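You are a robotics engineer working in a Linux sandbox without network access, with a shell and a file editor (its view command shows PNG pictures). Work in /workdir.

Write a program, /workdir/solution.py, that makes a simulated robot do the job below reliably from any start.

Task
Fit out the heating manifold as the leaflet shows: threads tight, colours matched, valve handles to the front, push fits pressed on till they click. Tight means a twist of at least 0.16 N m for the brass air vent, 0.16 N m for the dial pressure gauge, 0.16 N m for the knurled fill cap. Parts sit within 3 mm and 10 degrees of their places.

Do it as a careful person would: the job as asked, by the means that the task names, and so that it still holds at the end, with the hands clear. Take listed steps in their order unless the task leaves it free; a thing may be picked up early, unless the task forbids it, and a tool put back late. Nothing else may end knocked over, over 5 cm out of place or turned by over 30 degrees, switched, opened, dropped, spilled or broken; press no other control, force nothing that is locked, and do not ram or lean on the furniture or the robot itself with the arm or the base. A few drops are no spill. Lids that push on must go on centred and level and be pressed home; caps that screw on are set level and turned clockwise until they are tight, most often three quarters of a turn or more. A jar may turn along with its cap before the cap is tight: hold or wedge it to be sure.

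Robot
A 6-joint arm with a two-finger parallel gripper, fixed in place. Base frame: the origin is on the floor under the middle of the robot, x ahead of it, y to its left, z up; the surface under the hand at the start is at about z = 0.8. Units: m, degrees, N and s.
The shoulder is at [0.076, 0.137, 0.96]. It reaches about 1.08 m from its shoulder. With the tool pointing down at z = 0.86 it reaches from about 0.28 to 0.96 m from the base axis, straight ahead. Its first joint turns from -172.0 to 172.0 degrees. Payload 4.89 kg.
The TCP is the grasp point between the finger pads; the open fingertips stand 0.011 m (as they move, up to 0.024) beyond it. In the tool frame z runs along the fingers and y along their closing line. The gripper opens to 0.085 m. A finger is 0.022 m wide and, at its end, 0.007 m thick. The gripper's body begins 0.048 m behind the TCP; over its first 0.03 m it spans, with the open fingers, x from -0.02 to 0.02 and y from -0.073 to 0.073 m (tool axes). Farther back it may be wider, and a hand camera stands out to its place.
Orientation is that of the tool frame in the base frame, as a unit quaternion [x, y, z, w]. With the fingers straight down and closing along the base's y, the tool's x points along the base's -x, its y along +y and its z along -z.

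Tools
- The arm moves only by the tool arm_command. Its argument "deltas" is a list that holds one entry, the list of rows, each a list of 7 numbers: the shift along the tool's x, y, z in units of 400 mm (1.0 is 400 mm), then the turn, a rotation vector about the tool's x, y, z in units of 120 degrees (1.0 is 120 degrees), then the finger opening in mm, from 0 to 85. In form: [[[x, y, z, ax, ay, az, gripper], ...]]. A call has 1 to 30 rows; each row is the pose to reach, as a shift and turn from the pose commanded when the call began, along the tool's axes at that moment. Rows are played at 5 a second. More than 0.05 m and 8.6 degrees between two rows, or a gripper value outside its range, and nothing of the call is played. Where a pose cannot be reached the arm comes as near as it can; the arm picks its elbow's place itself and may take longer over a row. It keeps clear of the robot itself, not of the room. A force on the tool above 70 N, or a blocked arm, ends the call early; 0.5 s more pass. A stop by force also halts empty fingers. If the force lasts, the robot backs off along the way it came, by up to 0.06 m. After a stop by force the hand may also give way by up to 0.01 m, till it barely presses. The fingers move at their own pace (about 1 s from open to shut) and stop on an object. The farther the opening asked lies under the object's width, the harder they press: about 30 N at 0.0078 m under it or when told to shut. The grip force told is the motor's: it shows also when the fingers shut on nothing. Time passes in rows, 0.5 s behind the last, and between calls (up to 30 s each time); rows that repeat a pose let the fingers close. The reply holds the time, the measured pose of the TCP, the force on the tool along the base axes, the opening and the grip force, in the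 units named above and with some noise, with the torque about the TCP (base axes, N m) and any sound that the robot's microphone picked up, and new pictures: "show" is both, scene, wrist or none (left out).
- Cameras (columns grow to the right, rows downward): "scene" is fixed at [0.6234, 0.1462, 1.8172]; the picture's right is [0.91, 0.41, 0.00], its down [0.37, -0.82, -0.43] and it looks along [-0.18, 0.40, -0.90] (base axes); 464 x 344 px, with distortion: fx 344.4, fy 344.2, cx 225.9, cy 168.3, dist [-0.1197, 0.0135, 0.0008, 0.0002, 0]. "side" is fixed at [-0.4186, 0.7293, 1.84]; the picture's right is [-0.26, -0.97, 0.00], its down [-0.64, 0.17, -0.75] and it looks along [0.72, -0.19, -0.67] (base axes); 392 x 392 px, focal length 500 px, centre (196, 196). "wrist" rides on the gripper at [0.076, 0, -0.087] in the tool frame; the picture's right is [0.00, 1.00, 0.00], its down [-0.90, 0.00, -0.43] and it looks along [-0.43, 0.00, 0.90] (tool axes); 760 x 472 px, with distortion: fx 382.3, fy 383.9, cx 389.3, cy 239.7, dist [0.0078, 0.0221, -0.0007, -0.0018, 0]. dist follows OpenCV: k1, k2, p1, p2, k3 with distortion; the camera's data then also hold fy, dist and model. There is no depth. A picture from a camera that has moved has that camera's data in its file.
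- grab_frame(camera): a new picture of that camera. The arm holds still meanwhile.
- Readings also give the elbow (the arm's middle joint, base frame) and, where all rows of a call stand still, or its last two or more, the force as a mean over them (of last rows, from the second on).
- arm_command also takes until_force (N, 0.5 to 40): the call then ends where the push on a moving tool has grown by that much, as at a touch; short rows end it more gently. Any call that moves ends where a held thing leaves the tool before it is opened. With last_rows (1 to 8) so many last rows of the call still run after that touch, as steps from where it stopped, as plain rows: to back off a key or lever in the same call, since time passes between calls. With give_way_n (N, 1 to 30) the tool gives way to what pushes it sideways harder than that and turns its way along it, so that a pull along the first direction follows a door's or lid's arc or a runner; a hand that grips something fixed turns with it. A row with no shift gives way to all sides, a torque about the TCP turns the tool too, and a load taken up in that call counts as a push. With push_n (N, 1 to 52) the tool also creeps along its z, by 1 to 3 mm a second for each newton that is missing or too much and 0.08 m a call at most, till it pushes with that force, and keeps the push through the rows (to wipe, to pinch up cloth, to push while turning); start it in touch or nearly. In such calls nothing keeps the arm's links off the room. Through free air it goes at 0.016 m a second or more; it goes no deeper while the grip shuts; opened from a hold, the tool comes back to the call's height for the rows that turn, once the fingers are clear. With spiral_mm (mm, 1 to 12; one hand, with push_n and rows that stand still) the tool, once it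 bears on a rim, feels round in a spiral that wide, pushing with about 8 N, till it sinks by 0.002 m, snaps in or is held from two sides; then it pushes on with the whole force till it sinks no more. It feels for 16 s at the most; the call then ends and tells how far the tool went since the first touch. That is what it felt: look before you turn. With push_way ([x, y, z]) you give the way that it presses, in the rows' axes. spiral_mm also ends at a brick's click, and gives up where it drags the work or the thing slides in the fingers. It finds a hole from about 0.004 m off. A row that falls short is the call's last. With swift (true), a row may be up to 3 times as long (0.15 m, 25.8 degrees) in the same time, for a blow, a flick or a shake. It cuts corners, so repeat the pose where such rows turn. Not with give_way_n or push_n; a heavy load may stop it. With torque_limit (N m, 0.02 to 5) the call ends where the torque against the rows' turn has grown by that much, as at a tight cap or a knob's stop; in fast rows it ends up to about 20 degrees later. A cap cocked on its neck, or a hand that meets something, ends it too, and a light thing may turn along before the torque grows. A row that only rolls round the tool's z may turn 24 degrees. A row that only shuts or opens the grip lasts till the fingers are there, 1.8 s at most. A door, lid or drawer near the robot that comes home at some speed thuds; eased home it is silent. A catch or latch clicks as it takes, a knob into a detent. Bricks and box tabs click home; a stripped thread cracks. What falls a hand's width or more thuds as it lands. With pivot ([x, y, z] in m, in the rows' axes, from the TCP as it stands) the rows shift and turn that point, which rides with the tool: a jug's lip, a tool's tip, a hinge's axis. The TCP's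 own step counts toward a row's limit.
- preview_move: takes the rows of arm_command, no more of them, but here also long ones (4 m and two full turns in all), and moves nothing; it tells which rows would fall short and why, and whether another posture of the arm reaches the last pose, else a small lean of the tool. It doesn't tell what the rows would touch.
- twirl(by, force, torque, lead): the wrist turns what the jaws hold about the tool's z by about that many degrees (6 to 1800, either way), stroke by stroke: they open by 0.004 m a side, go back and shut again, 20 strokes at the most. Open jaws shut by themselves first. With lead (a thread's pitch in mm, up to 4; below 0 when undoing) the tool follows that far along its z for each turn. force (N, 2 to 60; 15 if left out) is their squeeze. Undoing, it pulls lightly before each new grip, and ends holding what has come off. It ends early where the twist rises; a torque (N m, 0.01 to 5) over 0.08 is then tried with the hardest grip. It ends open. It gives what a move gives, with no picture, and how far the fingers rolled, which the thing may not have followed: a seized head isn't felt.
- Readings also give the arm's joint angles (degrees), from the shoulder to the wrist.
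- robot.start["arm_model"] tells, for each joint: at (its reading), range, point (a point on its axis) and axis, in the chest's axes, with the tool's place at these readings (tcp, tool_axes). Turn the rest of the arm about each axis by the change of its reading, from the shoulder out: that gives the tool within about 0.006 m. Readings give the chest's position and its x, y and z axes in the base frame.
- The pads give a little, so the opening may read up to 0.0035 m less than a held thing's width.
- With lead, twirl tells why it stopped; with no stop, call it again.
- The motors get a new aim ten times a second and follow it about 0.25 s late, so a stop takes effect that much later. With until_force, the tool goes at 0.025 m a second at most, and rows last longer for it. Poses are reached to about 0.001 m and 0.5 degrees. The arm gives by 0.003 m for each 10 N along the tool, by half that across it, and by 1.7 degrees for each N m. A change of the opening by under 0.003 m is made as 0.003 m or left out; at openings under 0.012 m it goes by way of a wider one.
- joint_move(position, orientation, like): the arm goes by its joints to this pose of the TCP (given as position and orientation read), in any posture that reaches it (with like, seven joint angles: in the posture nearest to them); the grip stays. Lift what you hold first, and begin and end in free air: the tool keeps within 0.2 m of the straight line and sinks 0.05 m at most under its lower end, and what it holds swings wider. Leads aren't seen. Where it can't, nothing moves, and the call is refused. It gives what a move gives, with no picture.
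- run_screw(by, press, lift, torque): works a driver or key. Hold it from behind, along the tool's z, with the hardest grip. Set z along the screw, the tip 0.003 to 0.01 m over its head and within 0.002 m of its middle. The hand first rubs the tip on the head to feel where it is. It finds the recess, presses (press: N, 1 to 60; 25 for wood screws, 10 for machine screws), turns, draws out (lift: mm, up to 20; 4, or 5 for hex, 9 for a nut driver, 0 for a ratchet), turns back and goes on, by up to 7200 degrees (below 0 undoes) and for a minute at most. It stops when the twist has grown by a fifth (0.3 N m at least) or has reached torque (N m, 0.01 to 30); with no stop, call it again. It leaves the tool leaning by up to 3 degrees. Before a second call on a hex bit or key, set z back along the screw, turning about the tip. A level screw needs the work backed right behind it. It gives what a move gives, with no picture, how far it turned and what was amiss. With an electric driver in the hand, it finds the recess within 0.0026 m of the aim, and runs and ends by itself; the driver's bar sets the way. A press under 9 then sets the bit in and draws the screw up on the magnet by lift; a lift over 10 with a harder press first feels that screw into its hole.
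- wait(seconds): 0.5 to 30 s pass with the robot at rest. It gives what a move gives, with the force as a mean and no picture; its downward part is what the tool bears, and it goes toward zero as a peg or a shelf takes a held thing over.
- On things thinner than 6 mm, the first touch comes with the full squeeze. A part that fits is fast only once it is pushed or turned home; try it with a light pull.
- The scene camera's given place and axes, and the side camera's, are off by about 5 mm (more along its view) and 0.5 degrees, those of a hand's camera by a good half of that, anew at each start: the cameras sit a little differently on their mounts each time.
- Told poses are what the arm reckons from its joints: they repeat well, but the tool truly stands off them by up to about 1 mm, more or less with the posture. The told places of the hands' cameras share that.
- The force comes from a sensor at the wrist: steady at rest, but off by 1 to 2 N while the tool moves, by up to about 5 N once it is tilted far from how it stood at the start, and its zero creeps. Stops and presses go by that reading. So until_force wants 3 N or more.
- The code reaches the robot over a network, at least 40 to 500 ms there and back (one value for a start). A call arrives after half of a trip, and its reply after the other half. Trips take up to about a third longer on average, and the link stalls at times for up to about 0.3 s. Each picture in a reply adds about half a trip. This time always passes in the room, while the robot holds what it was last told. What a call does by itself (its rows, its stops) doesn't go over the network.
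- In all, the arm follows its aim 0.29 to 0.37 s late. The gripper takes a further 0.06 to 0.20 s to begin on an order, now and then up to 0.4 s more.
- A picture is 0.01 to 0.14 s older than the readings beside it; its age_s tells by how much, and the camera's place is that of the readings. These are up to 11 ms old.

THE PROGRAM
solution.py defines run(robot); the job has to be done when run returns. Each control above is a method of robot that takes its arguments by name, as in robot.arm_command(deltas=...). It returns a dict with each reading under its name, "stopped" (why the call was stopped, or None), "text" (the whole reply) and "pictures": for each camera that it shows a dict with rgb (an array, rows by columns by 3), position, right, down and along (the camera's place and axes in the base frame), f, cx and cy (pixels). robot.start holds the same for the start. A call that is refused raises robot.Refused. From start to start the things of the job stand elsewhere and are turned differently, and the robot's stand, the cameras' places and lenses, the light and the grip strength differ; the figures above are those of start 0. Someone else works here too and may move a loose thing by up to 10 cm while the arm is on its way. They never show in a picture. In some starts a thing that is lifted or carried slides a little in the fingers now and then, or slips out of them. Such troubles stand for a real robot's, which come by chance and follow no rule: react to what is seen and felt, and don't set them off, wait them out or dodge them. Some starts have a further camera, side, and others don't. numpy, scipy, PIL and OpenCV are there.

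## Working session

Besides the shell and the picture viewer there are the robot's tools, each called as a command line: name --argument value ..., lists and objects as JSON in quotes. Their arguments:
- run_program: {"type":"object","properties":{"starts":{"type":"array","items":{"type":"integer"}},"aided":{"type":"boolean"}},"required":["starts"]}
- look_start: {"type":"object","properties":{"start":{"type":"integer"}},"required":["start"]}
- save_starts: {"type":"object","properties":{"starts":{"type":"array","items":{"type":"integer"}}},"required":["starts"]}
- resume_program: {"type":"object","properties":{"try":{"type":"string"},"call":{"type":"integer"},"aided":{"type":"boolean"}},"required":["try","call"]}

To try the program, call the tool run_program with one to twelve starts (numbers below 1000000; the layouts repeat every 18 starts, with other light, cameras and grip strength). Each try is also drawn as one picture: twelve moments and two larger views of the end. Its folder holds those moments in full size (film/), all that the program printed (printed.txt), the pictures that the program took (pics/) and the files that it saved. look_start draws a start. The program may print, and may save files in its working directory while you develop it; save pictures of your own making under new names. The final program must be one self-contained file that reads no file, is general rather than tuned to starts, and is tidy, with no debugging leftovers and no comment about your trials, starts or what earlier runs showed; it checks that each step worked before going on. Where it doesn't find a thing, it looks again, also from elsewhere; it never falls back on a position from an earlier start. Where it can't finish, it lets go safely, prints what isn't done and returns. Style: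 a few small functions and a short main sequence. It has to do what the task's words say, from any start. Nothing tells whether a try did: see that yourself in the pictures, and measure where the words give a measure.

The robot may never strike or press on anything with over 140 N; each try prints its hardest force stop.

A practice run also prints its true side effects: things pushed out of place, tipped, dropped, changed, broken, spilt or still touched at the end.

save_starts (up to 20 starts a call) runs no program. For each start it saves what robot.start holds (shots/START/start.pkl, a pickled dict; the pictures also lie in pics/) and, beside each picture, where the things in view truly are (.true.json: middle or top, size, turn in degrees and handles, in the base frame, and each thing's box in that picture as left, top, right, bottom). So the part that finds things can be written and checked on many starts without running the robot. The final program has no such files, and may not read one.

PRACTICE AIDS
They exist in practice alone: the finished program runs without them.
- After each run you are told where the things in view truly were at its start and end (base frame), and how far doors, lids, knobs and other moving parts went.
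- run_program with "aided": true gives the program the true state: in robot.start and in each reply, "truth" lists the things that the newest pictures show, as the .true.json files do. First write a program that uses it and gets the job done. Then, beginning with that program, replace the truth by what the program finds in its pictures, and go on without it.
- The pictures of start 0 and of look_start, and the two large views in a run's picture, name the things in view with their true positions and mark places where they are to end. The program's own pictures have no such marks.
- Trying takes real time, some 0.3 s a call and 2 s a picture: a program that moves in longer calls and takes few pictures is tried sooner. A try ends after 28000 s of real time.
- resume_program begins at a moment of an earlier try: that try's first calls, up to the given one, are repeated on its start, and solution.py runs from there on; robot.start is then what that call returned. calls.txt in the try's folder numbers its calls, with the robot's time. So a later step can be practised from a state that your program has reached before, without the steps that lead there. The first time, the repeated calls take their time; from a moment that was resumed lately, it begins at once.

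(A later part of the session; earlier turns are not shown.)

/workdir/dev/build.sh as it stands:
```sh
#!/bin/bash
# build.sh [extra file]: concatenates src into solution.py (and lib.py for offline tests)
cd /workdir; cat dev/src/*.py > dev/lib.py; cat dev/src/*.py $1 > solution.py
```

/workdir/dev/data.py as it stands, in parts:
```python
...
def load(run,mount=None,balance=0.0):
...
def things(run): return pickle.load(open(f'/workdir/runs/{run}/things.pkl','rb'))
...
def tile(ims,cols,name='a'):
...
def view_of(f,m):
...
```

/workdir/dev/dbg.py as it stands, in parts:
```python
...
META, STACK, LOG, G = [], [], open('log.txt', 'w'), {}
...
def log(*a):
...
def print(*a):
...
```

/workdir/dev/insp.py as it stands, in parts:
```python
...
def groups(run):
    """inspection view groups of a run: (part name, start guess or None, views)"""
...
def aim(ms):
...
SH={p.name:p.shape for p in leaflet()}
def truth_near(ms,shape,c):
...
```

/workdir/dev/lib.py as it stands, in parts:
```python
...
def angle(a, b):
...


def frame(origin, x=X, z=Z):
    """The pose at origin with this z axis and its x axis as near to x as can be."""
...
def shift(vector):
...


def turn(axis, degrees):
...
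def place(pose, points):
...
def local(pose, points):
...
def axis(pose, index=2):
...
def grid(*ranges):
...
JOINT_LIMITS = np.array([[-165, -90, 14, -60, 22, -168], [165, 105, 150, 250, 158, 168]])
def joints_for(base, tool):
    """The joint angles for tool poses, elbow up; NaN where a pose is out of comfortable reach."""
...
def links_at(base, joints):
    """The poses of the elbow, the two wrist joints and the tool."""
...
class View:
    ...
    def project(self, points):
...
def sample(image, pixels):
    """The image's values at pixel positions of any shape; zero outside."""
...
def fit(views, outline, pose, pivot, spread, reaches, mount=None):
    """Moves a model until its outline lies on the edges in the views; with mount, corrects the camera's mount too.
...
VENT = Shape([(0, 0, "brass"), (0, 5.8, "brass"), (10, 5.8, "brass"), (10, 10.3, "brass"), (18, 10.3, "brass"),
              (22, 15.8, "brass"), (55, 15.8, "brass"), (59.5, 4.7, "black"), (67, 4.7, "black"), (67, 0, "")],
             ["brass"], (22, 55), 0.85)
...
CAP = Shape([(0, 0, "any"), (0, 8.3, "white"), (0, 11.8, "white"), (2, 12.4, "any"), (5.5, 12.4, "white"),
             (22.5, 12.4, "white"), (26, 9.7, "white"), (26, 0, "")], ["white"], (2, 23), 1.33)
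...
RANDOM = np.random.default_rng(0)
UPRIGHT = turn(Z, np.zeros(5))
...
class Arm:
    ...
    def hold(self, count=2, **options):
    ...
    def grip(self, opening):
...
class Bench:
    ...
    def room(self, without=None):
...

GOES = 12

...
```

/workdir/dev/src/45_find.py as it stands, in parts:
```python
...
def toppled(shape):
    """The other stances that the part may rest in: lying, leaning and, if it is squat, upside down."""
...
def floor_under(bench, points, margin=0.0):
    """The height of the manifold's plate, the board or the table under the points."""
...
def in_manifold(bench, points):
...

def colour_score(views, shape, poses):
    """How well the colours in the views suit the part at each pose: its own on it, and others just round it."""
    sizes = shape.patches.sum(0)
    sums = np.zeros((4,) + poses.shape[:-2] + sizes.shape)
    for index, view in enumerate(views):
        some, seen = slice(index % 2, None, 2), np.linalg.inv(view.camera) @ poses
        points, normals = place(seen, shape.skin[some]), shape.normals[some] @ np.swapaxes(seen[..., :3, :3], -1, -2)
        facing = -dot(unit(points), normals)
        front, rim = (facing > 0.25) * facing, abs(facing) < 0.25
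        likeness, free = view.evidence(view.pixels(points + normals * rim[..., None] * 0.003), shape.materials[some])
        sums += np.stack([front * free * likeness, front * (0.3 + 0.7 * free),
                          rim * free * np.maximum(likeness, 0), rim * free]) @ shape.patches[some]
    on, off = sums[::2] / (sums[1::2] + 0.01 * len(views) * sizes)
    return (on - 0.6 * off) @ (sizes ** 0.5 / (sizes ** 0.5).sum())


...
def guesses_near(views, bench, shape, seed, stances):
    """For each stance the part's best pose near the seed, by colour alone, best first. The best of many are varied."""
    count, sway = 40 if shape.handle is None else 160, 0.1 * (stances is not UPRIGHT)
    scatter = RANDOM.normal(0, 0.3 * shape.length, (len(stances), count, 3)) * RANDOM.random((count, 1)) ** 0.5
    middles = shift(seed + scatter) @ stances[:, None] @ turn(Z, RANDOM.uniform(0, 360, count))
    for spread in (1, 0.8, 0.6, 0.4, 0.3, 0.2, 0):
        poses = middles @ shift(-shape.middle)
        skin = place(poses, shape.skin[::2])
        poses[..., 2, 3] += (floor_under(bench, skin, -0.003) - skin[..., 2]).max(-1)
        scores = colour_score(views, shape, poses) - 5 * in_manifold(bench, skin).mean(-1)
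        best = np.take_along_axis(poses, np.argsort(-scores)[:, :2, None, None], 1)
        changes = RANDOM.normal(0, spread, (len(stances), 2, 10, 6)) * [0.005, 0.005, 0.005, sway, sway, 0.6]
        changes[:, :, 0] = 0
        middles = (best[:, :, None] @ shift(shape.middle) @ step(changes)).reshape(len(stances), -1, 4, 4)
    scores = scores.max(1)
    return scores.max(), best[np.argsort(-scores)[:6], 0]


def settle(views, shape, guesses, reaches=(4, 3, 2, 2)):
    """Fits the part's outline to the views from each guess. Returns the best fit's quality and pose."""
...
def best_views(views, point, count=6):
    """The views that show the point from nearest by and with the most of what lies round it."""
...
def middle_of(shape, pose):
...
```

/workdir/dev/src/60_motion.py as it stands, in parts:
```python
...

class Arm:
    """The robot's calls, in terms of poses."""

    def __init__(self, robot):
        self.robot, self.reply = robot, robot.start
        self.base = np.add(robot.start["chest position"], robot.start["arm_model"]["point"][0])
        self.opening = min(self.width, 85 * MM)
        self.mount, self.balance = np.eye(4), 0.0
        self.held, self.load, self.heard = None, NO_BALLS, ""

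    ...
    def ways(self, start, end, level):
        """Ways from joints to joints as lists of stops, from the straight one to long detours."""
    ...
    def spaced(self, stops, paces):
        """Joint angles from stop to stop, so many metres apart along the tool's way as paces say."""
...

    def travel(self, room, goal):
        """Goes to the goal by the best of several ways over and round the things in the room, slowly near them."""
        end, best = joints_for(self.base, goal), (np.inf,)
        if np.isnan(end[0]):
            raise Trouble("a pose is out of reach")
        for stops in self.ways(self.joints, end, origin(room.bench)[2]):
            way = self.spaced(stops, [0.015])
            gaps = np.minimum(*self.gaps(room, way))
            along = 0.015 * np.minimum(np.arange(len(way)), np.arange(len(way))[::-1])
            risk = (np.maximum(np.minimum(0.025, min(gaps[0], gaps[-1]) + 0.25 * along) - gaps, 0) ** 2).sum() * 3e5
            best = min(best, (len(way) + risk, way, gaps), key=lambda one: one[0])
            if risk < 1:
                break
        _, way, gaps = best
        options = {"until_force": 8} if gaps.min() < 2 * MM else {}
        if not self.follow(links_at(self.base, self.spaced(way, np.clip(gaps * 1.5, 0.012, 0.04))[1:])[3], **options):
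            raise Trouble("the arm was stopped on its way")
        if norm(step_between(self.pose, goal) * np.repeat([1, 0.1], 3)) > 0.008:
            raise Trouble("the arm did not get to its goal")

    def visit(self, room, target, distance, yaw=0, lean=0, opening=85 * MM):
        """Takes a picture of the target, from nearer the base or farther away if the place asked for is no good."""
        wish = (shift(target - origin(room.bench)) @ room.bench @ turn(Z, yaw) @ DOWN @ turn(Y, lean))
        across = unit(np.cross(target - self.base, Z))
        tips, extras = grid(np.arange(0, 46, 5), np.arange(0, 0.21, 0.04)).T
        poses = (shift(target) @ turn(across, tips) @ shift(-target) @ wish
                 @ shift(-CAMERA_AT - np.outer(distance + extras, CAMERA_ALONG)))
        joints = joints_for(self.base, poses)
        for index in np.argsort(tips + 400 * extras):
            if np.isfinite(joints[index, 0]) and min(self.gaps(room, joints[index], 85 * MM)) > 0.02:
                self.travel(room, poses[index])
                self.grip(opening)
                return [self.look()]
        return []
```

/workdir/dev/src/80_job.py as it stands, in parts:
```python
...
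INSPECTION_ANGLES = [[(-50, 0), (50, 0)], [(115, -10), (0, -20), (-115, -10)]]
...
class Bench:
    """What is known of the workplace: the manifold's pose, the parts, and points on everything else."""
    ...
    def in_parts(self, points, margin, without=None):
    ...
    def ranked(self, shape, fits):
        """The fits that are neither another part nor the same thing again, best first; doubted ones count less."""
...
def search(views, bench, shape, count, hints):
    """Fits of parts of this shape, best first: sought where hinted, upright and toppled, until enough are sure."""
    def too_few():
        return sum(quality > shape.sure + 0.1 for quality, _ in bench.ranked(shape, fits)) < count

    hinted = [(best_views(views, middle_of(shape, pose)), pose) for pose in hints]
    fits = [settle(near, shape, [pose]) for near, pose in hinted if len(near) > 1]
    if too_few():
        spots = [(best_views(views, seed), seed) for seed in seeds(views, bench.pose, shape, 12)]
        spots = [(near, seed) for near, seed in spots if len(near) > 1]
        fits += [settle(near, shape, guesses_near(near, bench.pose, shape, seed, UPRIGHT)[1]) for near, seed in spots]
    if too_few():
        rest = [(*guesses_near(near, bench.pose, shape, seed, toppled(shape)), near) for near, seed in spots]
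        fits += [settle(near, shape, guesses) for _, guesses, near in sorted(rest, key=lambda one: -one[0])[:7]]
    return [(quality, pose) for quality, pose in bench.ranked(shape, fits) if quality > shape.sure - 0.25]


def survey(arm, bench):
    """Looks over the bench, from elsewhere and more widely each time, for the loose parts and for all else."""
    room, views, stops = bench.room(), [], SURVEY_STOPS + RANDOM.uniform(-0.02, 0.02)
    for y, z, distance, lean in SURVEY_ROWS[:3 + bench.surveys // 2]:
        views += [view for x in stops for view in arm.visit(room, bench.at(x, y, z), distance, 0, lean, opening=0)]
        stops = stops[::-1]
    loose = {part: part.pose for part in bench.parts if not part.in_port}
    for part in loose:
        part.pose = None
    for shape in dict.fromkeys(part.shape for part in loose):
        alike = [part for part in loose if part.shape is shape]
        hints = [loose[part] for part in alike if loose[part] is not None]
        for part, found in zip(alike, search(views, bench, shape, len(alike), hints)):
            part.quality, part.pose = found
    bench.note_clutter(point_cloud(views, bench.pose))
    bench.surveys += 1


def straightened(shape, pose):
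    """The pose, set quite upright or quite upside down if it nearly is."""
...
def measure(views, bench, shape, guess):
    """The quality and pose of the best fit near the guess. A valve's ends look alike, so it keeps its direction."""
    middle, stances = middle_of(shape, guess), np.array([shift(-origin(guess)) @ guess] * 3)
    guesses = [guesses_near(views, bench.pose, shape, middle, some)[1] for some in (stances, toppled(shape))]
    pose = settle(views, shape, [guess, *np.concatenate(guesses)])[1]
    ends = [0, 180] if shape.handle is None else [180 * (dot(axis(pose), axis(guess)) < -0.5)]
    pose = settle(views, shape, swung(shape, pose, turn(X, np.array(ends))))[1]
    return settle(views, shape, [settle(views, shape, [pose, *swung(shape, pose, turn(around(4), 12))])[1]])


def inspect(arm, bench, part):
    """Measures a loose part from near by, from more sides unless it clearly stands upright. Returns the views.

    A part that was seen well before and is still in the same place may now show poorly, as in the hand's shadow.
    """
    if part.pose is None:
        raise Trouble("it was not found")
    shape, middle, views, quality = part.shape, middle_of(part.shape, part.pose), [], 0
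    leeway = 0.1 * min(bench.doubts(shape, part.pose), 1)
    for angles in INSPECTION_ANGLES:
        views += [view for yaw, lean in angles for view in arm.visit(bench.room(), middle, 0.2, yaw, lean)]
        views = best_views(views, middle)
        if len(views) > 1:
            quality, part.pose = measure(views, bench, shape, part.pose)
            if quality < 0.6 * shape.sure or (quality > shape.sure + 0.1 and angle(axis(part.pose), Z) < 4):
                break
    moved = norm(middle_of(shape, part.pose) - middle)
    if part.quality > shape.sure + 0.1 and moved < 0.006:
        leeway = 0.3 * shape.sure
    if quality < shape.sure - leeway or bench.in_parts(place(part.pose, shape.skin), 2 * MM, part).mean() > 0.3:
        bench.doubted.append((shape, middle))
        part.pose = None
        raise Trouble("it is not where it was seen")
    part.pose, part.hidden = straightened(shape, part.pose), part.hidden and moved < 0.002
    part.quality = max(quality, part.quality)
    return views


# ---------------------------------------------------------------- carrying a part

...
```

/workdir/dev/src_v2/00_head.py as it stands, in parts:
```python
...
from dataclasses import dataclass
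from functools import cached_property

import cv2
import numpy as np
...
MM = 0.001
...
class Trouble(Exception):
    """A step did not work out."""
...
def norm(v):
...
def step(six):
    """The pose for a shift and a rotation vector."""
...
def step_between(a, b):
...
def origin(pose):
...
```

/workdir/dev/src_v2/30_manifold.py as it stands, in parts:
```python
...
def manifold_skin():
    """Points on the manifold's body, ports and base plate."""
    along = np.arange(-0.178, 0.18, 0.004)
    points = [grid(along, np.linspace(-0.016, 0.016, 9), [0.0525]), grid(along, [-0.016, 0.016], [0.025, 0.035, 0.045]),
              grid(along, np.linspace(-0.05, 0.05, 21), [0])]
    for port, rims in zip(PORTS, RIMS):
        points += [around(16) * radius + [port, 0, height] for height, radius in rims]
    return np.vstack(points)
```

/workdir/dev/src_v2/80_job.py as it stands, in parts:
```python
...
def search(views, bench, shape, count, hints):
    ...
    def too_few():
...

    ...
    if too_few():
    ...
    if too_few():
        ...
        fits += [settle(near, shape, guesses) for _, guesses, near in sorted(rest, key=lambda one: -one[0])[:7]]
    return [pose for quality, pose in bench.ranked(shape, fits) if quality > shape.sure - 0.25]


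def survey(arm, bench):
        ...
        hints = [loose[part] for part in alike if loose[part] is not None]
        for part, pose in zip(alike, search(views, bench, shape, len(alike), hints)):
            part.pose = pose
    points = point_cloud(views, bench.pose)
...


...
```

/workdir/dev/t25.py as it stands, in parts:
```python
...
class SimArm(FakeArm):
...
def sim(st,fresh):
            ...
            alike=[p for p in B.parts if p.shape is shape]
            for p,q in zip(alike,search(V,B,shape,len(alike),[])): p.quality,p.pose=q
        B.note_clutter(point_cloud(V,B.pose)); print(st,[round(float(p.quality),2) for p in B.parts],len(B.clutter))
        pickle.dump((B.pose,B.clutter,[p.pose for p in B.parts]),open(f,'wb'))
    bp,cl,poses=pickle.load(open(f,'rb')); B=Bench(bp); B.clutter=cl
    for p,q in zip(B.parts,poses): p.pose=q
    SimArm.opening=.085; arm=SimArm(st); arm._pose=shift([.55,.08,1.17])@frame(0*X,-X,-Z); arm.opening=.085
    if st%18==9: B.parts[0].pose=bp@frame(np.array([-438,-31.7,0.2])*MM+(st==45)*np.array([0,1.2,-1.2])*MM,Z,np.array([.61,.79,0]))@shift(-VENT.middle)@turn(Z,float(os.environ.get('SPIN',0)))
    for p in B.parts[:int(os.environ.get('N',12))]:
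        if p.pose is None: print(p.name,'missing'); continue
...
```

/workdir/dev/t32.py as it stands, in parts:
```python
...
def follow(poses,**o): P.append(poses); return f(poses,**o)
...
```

View /workdir/v/a.png

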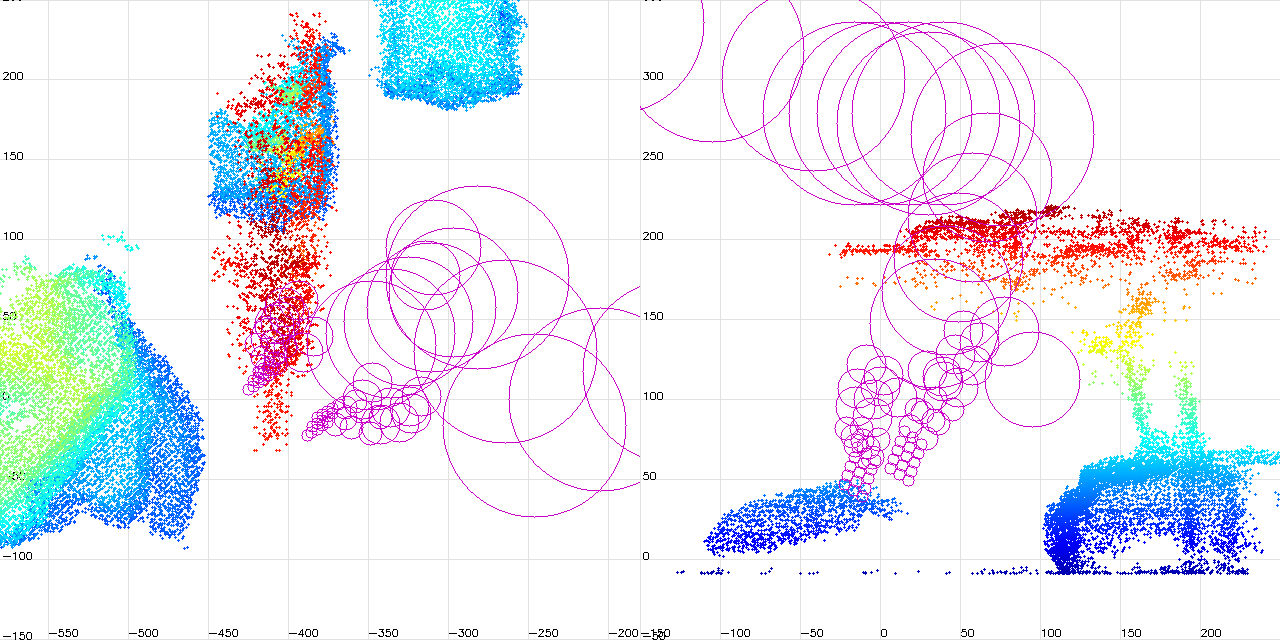

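```bash
cd /workdir/dev; cat > t33.py <<'E'
from insp import *
G=groups('016_start79'); ms=G[0][1]; V=[view_of(f,m) for f,m in ms]; bp=ms[0][1]['bench']
ims=[]
for z in (0.0,0.003):
  for v in (V[1],V[2],V[3]):
    g=grid(np.arange(0.0,-.13,-.0003),np.arange(-.23,-.1,.0003),[z]).reshape(434,-1,3)[...,[1,0,2]]
    im=sample(v.raw[...,::-1].copy(),v.project(place(bp,g))).copy()
    for k in range(0,130,10):
        p=int(k/.3); cv2.line(im,(p,0),(p,6),(0,255,0)); cv2.line(im,(0,p),(6,p),(0,255,0))
        if k%20==0: cv2.putText(im,str(k-230),(p,18),0,.35,(0,255,0)); cv2.putText(im,str(-k),(8,p+4),0,.35,(0,255,0))
    ims.append(im)
tile(ims,3)
E
python3 t33.py
```

```text
(no output)
```

View /workdir/v/a.png

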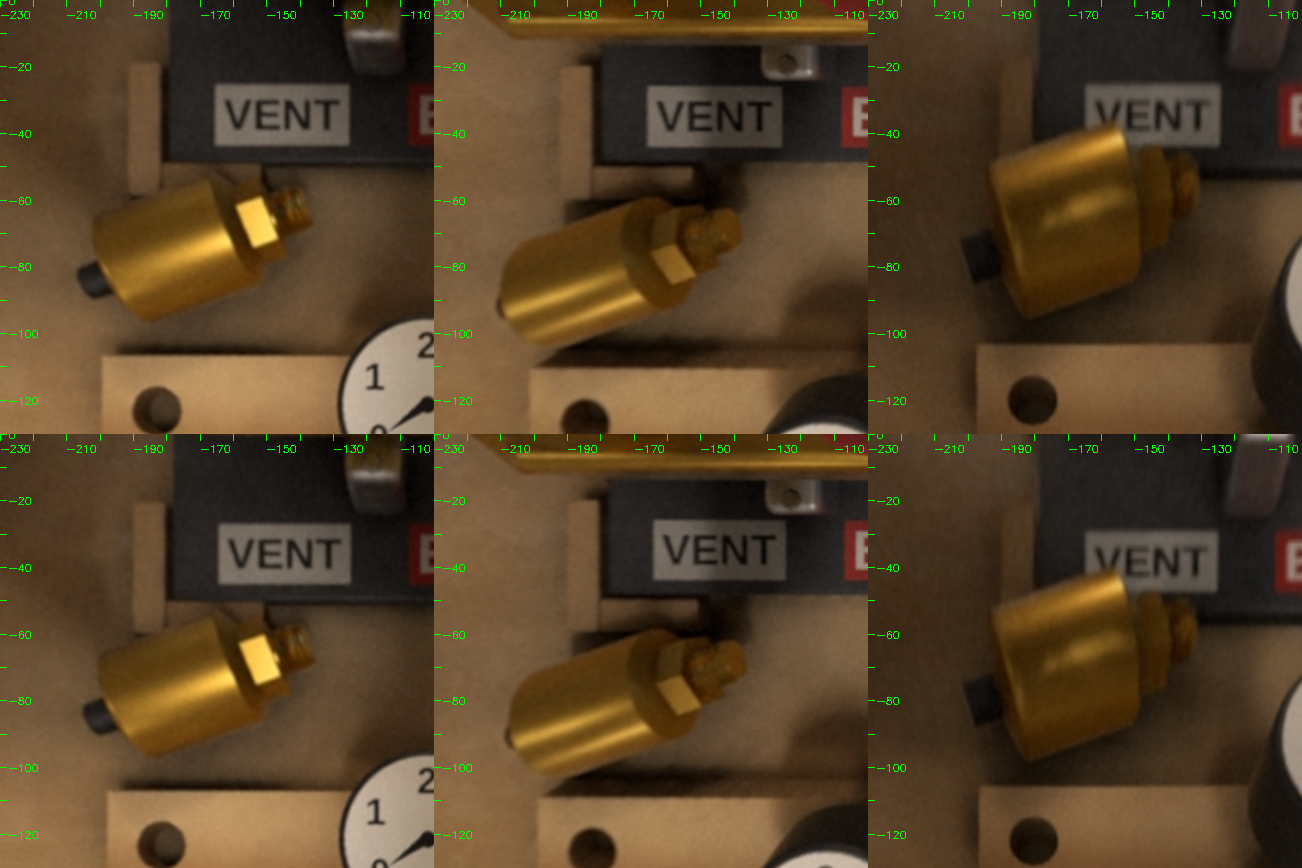

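```bash
cd /workdir/dev; cp -r src src_v3; python3 - <<'E'
def sub(f,a,b):
    s=open(f).read(); assert s.count(a)==1,(f,a,s.count(a)); open(f,'w').write(s.replace(a,b))
sub('src/30_manifold.py','''    """Points on the manifold's body, ports and base plate."""
    along = np.arange(-0.178, 0.18, 0.004)
''','''    """Points on the manifold's body, ports and base plate, and on the corner blocks of its cradle."""
    along, block = np.arange(-0.178, 0.18, 0.004), np.linspace(0, 0.04, 14)
''')
sub('src/30_manifold.py','''              grid(along, np.linspace(-0.05, 0.05, 21), [0])]
''','''              grid(along, np.linspace(-0.05, 0.05, 21), [0]),
              grid(np.r_[0.151 + block, -0.151 - block], np.r_[0.019 + block, -0.019 - block], [0.002])]
''')
s=open('src/60_motion.py').read()
a=s.index('    def travel('); b=s.index('    def visit(')
s=s[:a]+'''    def rated(self, room, stops):
        """The way through the stops, with its gaps to the things in the room and the risk that it runs at each step."""
        way = self.spaced(stops, [0.015])
        gaps = np.minimum(*self.gaps(room, way))
        along = 0.015 * np.minimum(np.arange(len(way)), np.arange(len(way))[::-1])
        wanted = np.minimum(0.025, min(gaps[0], gaps[-1]) + 0.25 * along)
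        return Route(way, gaps, 3e5 * np.maximum(wanted - gaps, 0) ** 2)

    def route(self, room, end):
        """The best of several ways over and round the things in the room, bent aside where it still comes near them."""
        routes = []
        for stops in self.ways(self.joints, end, origin(room.bench)[2]):
            routes.append(self.rated(room, stops))
            if routes[-1].risks.sum() < 1:
                break
        best = min(routes, key=Route.cost)
        for _ in range(300):
            if best.risks.sum() < 10:
                break
            last, width = len(best.way) - 1, RANDOM.integers(2, 10)
            middle = RANDOM.choice(last + 1, p=best.risks / best.risks.sum())
            bump = np.interp(np.arange(last + 1), [max(middle - width, 0), middle, min(middle + width, last)], [0, 1, 0])
            bent = best.way + np.outer(bump, RANDOM.normal(0, 0.4 * width, 6) * [0.4, 0.5, 0.8, 1, 1, 1.5])
            bent[1:-1] = bent[1:-1].clip(*JOINT_LIMITS)
            best = min(best, self.rated(room, bent), key=Route.cost)
        return best

    def travel(self, room, goal):
        """Goes to the goal by a clear way, slowly near things."""
        end = joints_for(self.base, goal)
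        if np.isnan(end[0]):
            raise Trouble("a pose is out of reach")
        way, gaps, _ = self.route(room, end)
        if self.held is None and gaps.min() < min(gaps[0], gaps[-1], 0) - 3 * MM:
            raise Trouble("there is no clear way")
        options = {"until_force": 8} if gaps.min() < 2 * MM else {}
        if not self.follow(links_at(self.base, self.spaced(way, np.clip(gaps * 1.5, 0.012, 0.04))[1:])[3], **options):
            raise Trouble("the arm was stopped on its way")
        if norm(step_between(self.pose, goal) * np.repeat([1, 0.1], 3)) > 0.008:
            raise Trouble("the arm did not get to its goal")

'''+s[b:]
s=s.replace('''class Arm:
''','''class Route(NamedTuple):
    way: np.ndarray
    gaps: np.ndarray
    risks: np.ndarray

    def cost(self):
        return len(self.way) + self.risks.sum()


class Arm:
''')
open('src/60_motion.py','w').write(s)
sub('src/00_head.py','from functools import cached_property\n','from functools import cached_property\nfrom typing import NamedTuple\n')
E
./build.sh dev/dbg.py; sed -i 's/^arm.travel(room,m\[90\]\[.tool.\]); print(arm.log)/t=time.process_time(); arm.travel(room,m[90]["tool"]); print(arm.log,time.process_time()-t)/' t32.py; OMP_NUM_THREADS=1 python3 t32.py | cut -c1-150 | awk 'NR<3||NR>17'
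```

```text
start [[-420.  -65.   82.]] [-3.  4. -9.]
['46/4'] 0.409813253
30 [-314. -118.   83.] [ 66.  32.  89. 122.  65. -59.] all 30 tall 103 ball 62/79 at [-401.  -28.  196.]
32 [-312. -116.   85.] [ 65.  33.  88. 118.  64. -75.] all 30 tall 102 ball 62/79 at [-401.  -28.  196.]
34 [-311. -113.   89.] [ 64.  33.  86. 115.  62. -91.] all 30 tall 96 ball 56/79 at [-401.  -28.  196.]
36 [-309. -110.   93.] [  64.   34.   84.  112.   60. -106.] all 30 tall 87 ball 55/79 at [-401.  -28.  196.]
38 [-307. -106.   97.] [  63.   35.   82.  108.   59. -122.] all 30 tall 81 ball 55/79 at [-401.  -28.  196.]
40 [-331.  -64.   94.] [  63.   42.   70.  100.   57. -131.] all 30 tall 49 ball 55/79 at [-405.   -3.  172.]
42 [-361.  -12.   56.] [  65.   56.   50.   90.   59. -133.] all 24 tall 24 ball 56/79 at [-393.   54.  161.]
44 [-384.   -0.   54.] [  66.   57.   49.   96.   58. -128.] all 15 tall 14 ball 63/79 at [-380.   56.  187.]
```

```bash
cd /workdir/dev; python3 - <<'E'
def sub(f,a,b):
    s=open(f).read(); assert s.count(a)==1,(f,a,s.count(a)); open(f,'w').write(s.replace(a,b))
sub('src/45_find.py','''def colour_score(''','''def grounded(bench, shape, poses):
    """The poses, raised or lowered until the part rests on the bench."""
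    skin = place(poses, shape.skin[::2])
    return shift((floor_under(bench, skin, -0.003) - skin[..., 2]).max(-1)[..., None] * Z) @ poses


def colour_score(''')
sub('src/45_find.py','''        poses = middles @ shift(-shape.middle)
        skin = place(poses, shape.skin[::2])
        poses[..., 2, 3] += (floor_under(bench, skin, -0.003) - skin[..., 2]).max(-1)
        scores = colour_score(views, shape, poses) - 5 * in_manifold(bench, skin).mean(-1)
''','''        poses = grounded(bench, shape, middles @ shift(-shape.middle))
        scores = colour_score(views, shape, poses) - 5 * in_manifold(bench, place(poses, shape.skin[::8])).mean(-1)
''')
sub('src/80_job.py','''    pose = settle(views, shape, [guess, *np.concatenate(guesses)])[1]
''','''    quality, pose = settle(views, shape, [guess, *np.concatenate(guesses)])
    if quality < shape.sure:  # in deep shade the colours mislead, so go by the outline alone
        guesses = grounded(bench.pose, shape, shift(middle) @ toppled(shape) @ shift(-shape.middle))
        pose = settle(views, shape, [pose, *guesses, *grounded(bench.pose, shape, frame(origin(guess))[None])],
                      (9, 7, 5, 4, 3, 2, 2))[1]
''')
s=open('src/80_job.py').read()
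a=s.index('def inspect('); b=s.index('# ---------------------------------------------------------------- carrying a part')
s=s[:a]+'''def inspect(arm, bench, part):
    """Measures a loose part from near by, from more sides unless it clearly stands upright. Returns the views.

    A part whose colours show poorly, as in the hand's shadow, is believed if its outline fits the better.
    """
    if part.pose is None:
        raise Trouble("it was not found")
    shape, middle, views, quality = part.shape, middle_of(part.shape, part.pose), [], 0
    for angles in INSPECTION_ANGLES:
        views += [view for yaw, lean in angles for view in arm.visit(bench.room(), middle, 0.2, yaw, lean)]
        views = best_views(views, middle)
        if len(views) > 1:
            quality, part.pose = measure(views, bench, shape, part.pose)
            if quality < 0.5 * shape.sure or (quality > shape.sure + 0.1 and angle(axis(part.pose), Z) < 4):
                break
    support = fit(views, shape.outline, part.pose, part.pose, np.zeros(6), [2])[2] if views else 0
    if (quality * max(1, support / 0.26) < shape.sure
            or bench.in_parts(place(part.pose, shape.skin), 2 * MM, part).mean() > 0.3):
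        bench.doubted.append((shape, middle))
        part.pose = None
        raise Trouble("it is not where it was seen")
    part.hidden &= norm(middle_of(shape, part.pose) - middle) < 0.002
    part.pose, part.quality = straightened(shape, part.pose), quality
    return views


'''+s[b:]
open('src/80_job.py','w').write(s)
sub('src/80_job.py','''            part.quality, part.pose = found
''','''            part.pose = found
''')
sub('src/80_job.py','''    return [(quality, pose) for quality, pose in bench.ranked(shape, fits) if quality > shape.sure - 0.25]''','''    return [pose for quality, pose in bench.ranked(shape, fits) if quality > shape.sure - 0.25]''')
sub('src/80_job.py','''        for part, found in zip(alike, search(views, bench, shape, len(alike), hints)):
            part.pose = found''','''        for part, pose in zip(alike, search(views, bench, shape, len(alike), hints)):
            part.pose = pose''')
sub('src/80_job.py','''    """Fits of parts of this shape, best first''','''    """Poses of parts of this shape, best first''')
E
./build.sh dev/dbg.py; grep -n "settle 1 1\|settle [25] 1 " ../runs/016_start*/log.txt | awk '{print $1,$3,$4,$5,$6}' | python3 -c "
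import sys
last={}
r=[]
for l in sys.stdin:
    p=l.split(); f=p[0].split(':')[0]
    p=[x for x in p[1:] if x!='settle']
    n,q=int(p[-3]),float(p[-1])
    if n==1: r.append(round(q/last[f],2))
    else: last[f]=q
print(sorted(r))"
cat > t34.py <<'E'
from insp import *
import sys
np.set_printoptions(precision=2)
def sup(V,shape,p): return fit(V,shape.outline,p,p,np.zeros(6),[2])[2]
for run in sys.argv[1:]:
    for name,ms in groups(run):
        shape=SH[name]
        if len(ms)<2 or not(name=='cap on the yellow tail' and run.endswith(('84','12')) or name=='air vent'): continue
        c=aim(ms); V=[view_of(f,m) for f,m in ms]; B=Bench(ms[0][1]['bench']); t=truth_near(ms,shape,c)
        p=shift(c)@turn(X,60)@shift(-shape.middle); out=[]; t0=time.process_time()
        for n in (2,5):
            q,p=measure(V[:n],B,shape,p); s=sup(V[:n],shape,p); out.append('%.2f/%.2f => %.2f'%(q/shape.sure,s,q*max(1,s/.26)/shape.sure))
        print(run[4:],name[:14],len(V),bool(t),' | '.join(out),(middle_of(shape,p)-t['centre'])*1e3 if t else '',axis(p)@B.pose[:3,:3],'%.0fs'%(time.process_time()-t0))
E
(OMP_NUM_THREADS=1 python3 -u t34.py 014_start12 016_start79 > o1.txt 2>&1 &); OMP_NUM_THREADS=1 python3 -u t34.py 016_start84 016_start81; sleep 5; cat o1.txt
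```

```text
[0.79, 0.79, 0.81, 0.83, 0.85, 0.86, 0.86, 0.88, 0.91, 0.91, 0.91, 0.91, 0.92, 0.93, 0.93, 0.94, 0.94, 0.95, 0.95, 0.96, 0.96, 0.97, 0.97, 0.97, 0.97, 0.97, 0.97, 0.97, 0.98, 0.98, 0.98, 0.99, 0.99, 0.99, 1.01, 1.01, 1.02, 1.02, 1.02, 1.02, 1.02, 1.03, 1.04, 1.04, 1.04, 1.05, 1.05, 1.05, 1.05, 1.05, 1.05, 1.05, 1.06, 1.06, 1.06, 1.06, 1.06, 1.06, 1.07, 1.07, 1.07, 1.07, 1.07, 1.07, 1.07, 1.08, 1.08, 1.08, 1.08, 1.08, 1.09, 1.09, 1.09, 1.09, 1.1, 1.1, 1.11, 1.11, 1.11, 1.11, 1.12, 1.12, 1.12, 1.12, 1.13, 1.14, 1.14, 1.14, 1.14, 1.15, 1.15, 1.15, 1.15, 1.17, 1.17, 1.21, 1.21, 1.22, 1.23, 1.24, 1.24, 1.24, 1.26, 1.26, 1.27, 1.28, 1.29, 1.29, 1.33, 1.33, 1.42]
start84 air vent 5 True 1.51/0.46 => 2.70 | 1.40/0.44 => 2.38 [-0.13 -0.5   0.59] [-0.64  0.77 -0.01] 2s
start84 cap on the yel 5 True 0.76/0.09 => 0.76 | 0.47/0.10 => 0.47 [-6.6  -1.63  2.88] [-0.03  0.97  0.22] 4s
start84 cap on the yel 5 True 0.86/0.57 => 1.88 | 0.74/0.48 => 1.37 [-0.27  0.34  1.04] [ 1.    0.05 -0.02] 4s
start84 cap on the yel 5 False 0.90/0.19 => 0.90 | 0.78/0.15 => 0.78  [-1.    0.04 -0.08] 4s
start84 cap on the yel 5 True 0.81/0.48 => 1.51 | 0.74/0.47 => 1.33 [-0.38  0.39  0.69] [ 1.    0.05 -0.02] 4s
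start84 cap on the yel 2 False 0.32/0.15 => 0.32 | 0.41/0.19 => 0.41  [-0.12  0.31  0.94] 2s
start84 cap on the yel 5 True 0.81/0.49 => 1.52 | 0.72/0.44 => 1.20 [-0.33  0.41  0.76] [ 1.    0.04 -0.02] 4s
start84 cap on the yel 2 False 0.64/0.13 => 0.64 | 0.63/0.14 => 0.63  [-0.37  0.37 -0.85] 2s
start81 air vent 5 True 1.09/0.32 => 1.34 | 1.10/0.33 => 1.39 [-1.18  0.85  0.2 ] [ 0.6   0.8  -0.02] 1s
start12 air vent 5 True 1.64/0.48 => 3.03 | 1.50/0.47 => 2.71 [-0.39 -0.58  1.2 ] [-0.64  0.77 -0.  ] 2s
start12 air vent 5 True 1.56/0.43 => 2.58 | 1.54/0.42 => 2.49 [-0.65  1.04  1.37] [ 0.99 -0.1  -0.01] 2s
start12 cap on the yel 5 True 0.85/0.53 => 1.75 | 0.80/0.50 => 1.55 [-0.17  0.24  1.1 ] [ 1.    0.06 -0.02] 4s
start12 cap on the yel 5 True 0.86/0.56 => 1.83 | 0.79/0.48 => 1.45 [-0.17  0.39  1.43] [ 1.    0.05 -0.03] 4s
start12 cap on the yel 5 True 0.88/0.54 => 1.83 | 0.78/0.45 => 1.34 [0.03 0.12 1.13] [ 1.    0.05 -0.02] 4s
start12 cap on the yel 2 False 0.55/0.11 => 0.55 | 0.58/0.12 => 0.58  [0.05 0.37 0.93] 2s
start12 cap on the yel 5 True 0.91/0.52 => 1.84 | 0.81/0.46 => 1.45 [-0.02  0.18  1.23] [ 1.    0.05 -0.02] 4s
start79 air vent 5 True 1.53/0.39 => 2.27 | 1.35/0.40 => 2.07 [ 0.45 -0.2   2.23] [-0.94 -0.34 -0.02] 1s
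start79 air vent 5 True 1.56/0.41 => 2.45 | 1.31/0.39 => 1.95 [ 0.45 -0.04  2.12] [-0.95 -0.32 -0.04] 2s
start79 air vent 5 True 1.56/0.39 => 2.34 | 1.32/0.38 => 1.94 [ 0.21 -0.19  2.27] [-0.94 -0.34  0.  ] 1s
```

```bash
cd /workdir/dev; python3 - <<'E'
def sub(f,a,b):
    s=open(f).read(); assert s.count(a)==1,(f,a,s.count(a)); open(f,'w').write(s.replace(a,b))
sub('src/80_job.py','''        guesses = grounded(bench.pose, shape, shift(middle) @ toppled(shape) @ shift(-shape.middle))
        pose = settle(views, shape, [pose, *guesses, *grounded(bench.pose, shape, frame(origin(guess))[None])],
                      (9, 7, 5, 4, 3, 2, 2))[1]
''','''        stances = np.concatenate([UPRIGHT] + 3 * [toppled(shape)])
        guesses = shift(RANDOM.normal(middle, 0.003, (len(stances), 3))) @ stances @ shift(-shape.middle)
        pose = settle(views, shape, [pose, *grounded(bench.pose, shape, guesses)], (9, 7, 5, 4, 3, 2, 2))[1]
''')
s=open('t25.py').read()
s=s.replace("for p,q in zip(alike,search(V,B,shape,len(alike),[])): p.quality,p.pose=q","for p,q in zip(alike,search(V,B,shape,len(alike),[])): p.pose=q")
s=s.replace("    bp,cl,poses=pickle.load(open(f,'rb')); B=Bench(bp); B.clutter=cl\n","""    if st>57:
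        d=glob.glob(f'/workdir/runs/*_start{st}')[-1]; bp,cl,poses=pickle.load(open(sorted(glob.glob(d+'/survey*.pkl'),key=lambda x:(len(x),x))[int(os.environ.get('S',0))],'rb')); poses=[q for n,q in poses]
    else: bp,cl,poses=pickle.load(open(f,'rb'))
    B=Bench(bp); B.clutter=cl
""")
s=s.replace("SimArm(st)","SimArm(st%18); arm.base=np.array(eval(os.environ['BASE'])) if 'BASE' in os.environ else arm.base")
s=s.replace("    for p in B.parts[:int(os.environ.get('N',12))]:","    if st%18==12: B.parts[11].pose=bp@frame(np.array([361.2,-135.5,-3])*MM,Z,np.array([1,.05,0]))@shift(-CAP.middle)\n    if st%18==7: B.parts[0].pose=bp@frame(np.array([-166.9,-76.2,9.6])*MM,Z,np.array([-.94,-.34,0]))@shift(-VENT.middle)@turn(Z,float(os.environ.get('SPIN',0)))\n    for p in B.parts[int(os.environ.get('F',0)):int(os.environ.get('N',12))]:")
open('t25.py','w').write(s)
E
./build.sh dev/dbg.py; (OMP_NUM_THREADS=1 python3 -u t34.py 016_start84 > o1.txt 2>&1 &); S=1 F=11 OMP_NUM_THREADS=1 python3 -u t25.py 84; for s in 0 5 10; do SPIN=$s N=1 OMP_NUM_THREADS=1 python3 -u t25.py 79 81; done; cat o1.txt
```

```text
  cap on the yellow tail [6.3] lean 90 h 1 port 1 [-0. -0. -1.] [9.2 4.2] 10/30 15/21 11/21 20/30 17/21 pick 9/18 carry 35/16 2s
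  air vent               [5.6] lean 75 h 36 port 1 [ 0.2  0.3 -0.9] [5.4 2.6] 15/30 14/30 10/25 17/24 17/30 pick 7/30 carry 17/26 2s
  air vent               [inf, 6.5] lean 45 h 41 port 1 [-0.5 -0.5 -0.7] [4.1 2.1] 29/30 22/29 10/30 22/22 24/26 pick 48/14 carry 30/10 3s
  air vent               [5.9] lean 75 h 40 port 1 [ 0.2  0.2 -1. ] [4.3 4.6] 15/30 14/30 10/25 17/24 17/30 pick 7/30 carry 17/26 2s
  air vent               [13.6, 16.6] lean 45 h 41 port 1 [-0.5 -0.5 -0.7] [-0.3  3.1] 29/30 22/29 10/30 22/22 24/26 pick 48/10 carry 29/11 23s
  air vent               [6.3] lean 75 h 32 port 1 [ 0.1  0.4 -0.9] [6.3 0.7] 15/30 14/30 10/25 17/24 17/30 pick 7/29 carry 18/26 2s
  air vent               [7.1] lean 45 h 41 port 1 [-0.5 -0.5 -0.7] [3.8 1.1] 29/30 22/29 10/30 22/22 24/26 pick 49/14 carry 34/12 2s
start84 air vent 5 True 1.51/0.46 => 2.70 | 1.40/0.44 => 2.38 [-0.13 -0.5   0.59] [-0.64  0.77 -0.01] 2s
start84 cap on the yel 5 True 0.76/0.09 => 0.76 | 0.75/0.47 => 1.35 [-0.37  0.21  1.16] [ 1.    0.04 -0.02] 8s
start84 cap on the yel 5 True 0.81/0.52 => 1.61 | 0.74/0.48 => 1.36 [-0.27  0.33  1.04] [ 1.    0.05 -0.02] 8s
start84 cap on the yel 5 False 0.88/0.20 => 0.88 | 0.80/0.19 => 0.80  [-1.    0.03 -0.01] 8s
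start84 cap on the yel 5 True 0.57/0.33 => 0.71 | 0.69/0.45 => 1.20 [-0.41  0.37  0.66] [ 1.    0.05 -0.02] 9s
```

```bash
cd /workdir; python3 dev/stat.py runs/016_start*/log.txt | cut -c1-110; grep -h "change" runs/016_start*/log.txt | python3 -c "
import sys,re,numpy as np
A=np.array([[float(x) for x in re.search(r'\[(.*)\]',l).group(1).split()] for l in sys.stdin]); n=np.linalg.norm(A[:,:3],axis=1); print(len(A),np.sort(n)[-14:].round(1))"
```

```text
air vent     75       62.3F pu61.6 sp58.2 | S tw720 tw668 V-0.4
air vent     77       58.9F | S tw720 tw666 V-0.7
air vent     79       58.3F | S tw720 tw665 V-0.8
air vent     81       57.6F | S tw720 tw666 V-0.1
air vent     82       60.4F pu58.2 | S tw720 tw670 V-0.8
air vent     84       58.1F | S tw720 tw666 V-0.5
air vent     85       62.3F pu62.3 sp57.8 | S tw720 tw664 V-0.5
air vent     86       57.9F | S tw720 tw666 V-0.4
pressure gau 75       54.5F sp54.5 | S tw720 tw666 V0.8
pressure gau 77       59.4F | S tw720 tw671 V0.6
pressure gau 79       62.7F pu60.0 | S tw720 tw670 V1.
pressure gau 81       60.2F pu60.2 | S tw720 tw669 V0.9
pressure gau 82       58.9F | S tw720 tw670 V0.8
pressure gau 84       62.1F pu59.8 | S tw720 tw671 V0.2
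pressure gau 85       59.4F | S tw720 tw662 V0.5
pressure gau 86       58.7F | S tw720 tw669 V0.2
fill cap     75       63.2F pu63.2 | S tw720 tw344 V0.1
fill cap     77       63.0F | S tw720 tw342 V-0.3
fill cap     79       62.8F | S tw720 tw351 V0.2
fill cap     81       63.2F pu63.2 | S tw720 tw332 V0.
fill cap     82       62.0F | S tw720 tw333 V-0.2
fill cap     84       62.6F | S tw720 tw363 V-0.1
fill cap     85       61.6F | S tw720 tw345 V0.2
fill cap     86       61.0F | S tw720 tw342 V0.1
red valve    75       77.1F pu76.9 sp57.3 | P 141.0F 140.9F
red valve    75       72.2F pu66.5 | P 140.8F* V0.5 y-45
blue valve   75       72.4F pu66.0 | P 140.7F* V0.8 y-43
yellow valve 75       72.0F pu66.2 | P 140.7F* V0.6 y-44
red valve    77       72.4F pu70.7 sp64.7 | P 141.7F* V0.5 y-45
blue valve   77       70.5F pu65.8 | P 141.6F* V0.3 y-45
yellow valve 77       70.4F pu67.5 | P 141.7F* V1. y-45
red valve    79       72.3F pu68.7 | P 140.4F* V0.8 y-45
blue valve   79       72.3F pu72.1 sp65.4 | P 140.6F* V1.3 y-47
yellow valve 79       72.1F pu69.1 | P 140.7F* V0.7 y-46
red valve    81       70.6F pu66.7 | P 141.4F* V0.3 y-46
blue valve   81       72.1F pu67.8 | P 140.9F* V0.3 y-47
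yellow valve 81       71.3F pu70.5 sp64.5 | P 141.0F* V0.3 y-45
red valve    82       175.0
red valve    82       56.2 | P 140.5F 140.7F
red valve    82       75.8F pu70.9 sp64.4 | P 140.4F* V0.1 y-45
blue valve   82       70.9F pu66.6 | P 140.5F* V0.6 y-46
yellow valve 82       71.5F pu67.2 | P 140.4F* V0.2 y-46
red valve    84       74.6F pu69.9 | P 140.7F* V0.4 y-45
blue valve   84       58.4F | P 140.8F 140.9F
blue valve   84       75.3F pu75.4 sp58.8 | P 140.9F* V0.7 y-48
yellow valve 84       71.2F pu70.4 sp64.6 | P 140.9F* V0.4 y-45
red valve    85       71.2F pu67.7 | P 140.7F* V0.1 y-42
blue valve   85       71.4F pu68.2 | P 140.7F* V0.8 y-45
yellow valve 85       75.5F pu74.9 sp63.9 | P 140.6F* V0.6 y-49 107.3
red valve    86       70.9F pu65.5 | P 141.5F* V0.3 y-44
blue valve   86       70.9F pu65.1 | P 141.1F* V0.6 y-50
yellow valve 86       70.9F pu65.8 | P 141.2F* V0.5 y-44
red tail     75       100.0F pu99.8 | P 210.8F* V-0.1 y-45 V1.1
blue tail    75       99.2F | P 210.9F* V0.7 y-43 V-0.1
yellow tail  75       99.6F | P 210.9F* V0.1 y-44 V1.4
red tail     77       98.9F | P 212.0F* V0.4 y-45 V0.1
blue tail    77       116.1F pu103.3 | P 211.9F* V0.6 y-45 V-0.1
yellow tail  77       98.8F | P 211.7F* V0.3 y-44 V-0.5
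red tail     79       114.6F pu114.3 sp96.9 | P 210.4F* V0.8 y-51 116.9
blue tail    79       99.0F | P 210.7F* V0.5 y-47 V1.
yellow tail  79       115.9F pu99.7 | P 210.5F* V0.8 y-46 V1.7
red tail     81       114.7F pu98.1 | P 211.2F* V0.6 y-46 V1.
blue tail    81       114.5F pu103.6 | P 211.2F* V0.4 y-47 V0.4
yellow tail  81       99.5F | P 211.2F* V0.4 y-45 V1.1
red tail     82       99.1F | P 210.7F* V0.3 y-45 V1.2
blue tail    82       98.8F | P 210.7F* V0.5 y-46 V0.3
yellow tail  82       116.3F pu102.2 | P 210.8F* V-0.1 y-46 V-1.
red tail     84       114.8F pu114.3 sp97.4 | P 211.1F* V0.2 y-45 V-0.4
blue tail    84       99.7F | P 211.0F* V0.5 y-48 V0.8
yellow tail  84       99.0F | P 210.9F* V-0.1 y-45 V-0.6
red tail     85       99.8F | P 211.0F* V0.1 y-42 V0.1
blue tail    85       114.2F pu104.5 | P 210.9F* V0.2 y-45 V0.4
yellow tail  85       100.6F pu100.5 | P 210.8F* V0.1 y-43 V-0.
red tail     86       112.9F pu96.3 | P 211.3F* V0.1 y-44 V0.5
blue tail    86       115.2F pu100.3 | P 211.3F* V0. y-50 V0.4
yellow tail  86       114.2F pu97.9 | P 211.2F* V-0.1 y-44 V-0.
c-red        75       170.4F | P 216.9F* V0.2 y-45 V1.
c-blu        75       170.0F | P 216.9F* V0.6 y-43 V0.6
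c-yel        75       170.3F | 199.7* P 218.0F V0.3 y-44 V2.3
c-red        77       167.9F | P 218.1F* V-0.1 y-45 V0.6
c-blu        77       185.0F pu167.8* | P 217.8F V-0. y-45 V0.4
c-yel        77       185.5F pu168.8 | 196.8* P 218.9F V0. y-45 V1.7
c-red        79       170.6F pu170.4 | P 217.0F* V0.9 y-46 V1.1
c-blu        79       171.4F pu171.1 | P 216.8F* V0.6 y-47 V1.
c-yel        79       170.8F pu170.5 | P 217.0F* V0.9 y-46 V0.7
c-red        81       169.5F | P 217.3F* V0.2 y-46 V1.3
c-blu        81       170.1F | P 217.4F* V-0.1 y-47 V0.2
c-yel        81       169.1F | P 217.5F* V0.3 y-45 V1.3
c-red        82       169.0F | P 216.4F* V-0. y-45 V0.5
c-blu        82       169.4F | 198.7* P 217.7F V-0.2 y-46 V1.6
c-yel        82       168.8F | P 216.4F* V-0.4 y-46 V0.7
c-red        84       186.1F pu169.6 | P 216.9F* V0.2 y-45 V0.7
c-blu        84       170.0F | 199.7* P 218.3F V0.1 y-48 V2.
c-red        85       169.6F | P 216.9F* V0.2 y-42 V0.7
c-blu        85       168.3F | P 216.7F* V0.2 y-45 V0.9
c-yel        85       169.8F | P 216.9F* V0.3 y-43 V0.7
c-red        86       169.0F | P 217.2F* V-0.2 y-44 V0.5
c-blu        86       168.6F | P 217.3F* V-0.2 y-50 V0.6
c-yel        86       167.0F* | P 217.1F V-0. y-44 V0.2
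107 [ 1.7  1.9  2.   2.   2.   2.2  2.3  2.3  2.4  2.7  3.7  4.   5.3 10.3]
```

```bash
cd /workdir; cat > dev/drop.py <<'E'

# ======== practice only: let parts fall on their way, to try the recovery
_rng = np.random.default_rng()
DROPS = [_rng.choice(['red tail', 'blue tail', 'yellow tail', 'cap on the red tail', 'cap on the blue tail'])] + [_rng.choice(['air vent', 'pressure gauge', 'fill cap', 'blue valve', 'none', 'none'])]
_follow = Arm.follow
def follow(self, poses, **o):
    if self.held is not None and STACK == ['set_in'] and G.get('part') in DROPS and len(poses) > 3:
        DROPS.remove(G['part']); k = int(_rng.integers(1, len(poses)))
        _follow(self, poses[:k]); was = self.opening
        log('FORCED DROP', G['part'], local(G['bench'].pose, origin(self.pose @ self.held)[None])[0] * 1e3)
        self.grip(was + 0.022); self.grip(was); self.hold(3)
        return False
    return _follow(self, poses, **o)
Arm.follow = follow
E
sed -i 's/^GOES = 12/GOES = 14/' dev/src/80_job.py; dev/build.sh "dev/dbg.py dev/drop.py"; python3 -c "import ast;ast.parse(open('solution.py').read())"; python3 -m pyflakes dev/lib.py 2>&1 | head
```

```text
python3.13: No module named pyflakes
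```

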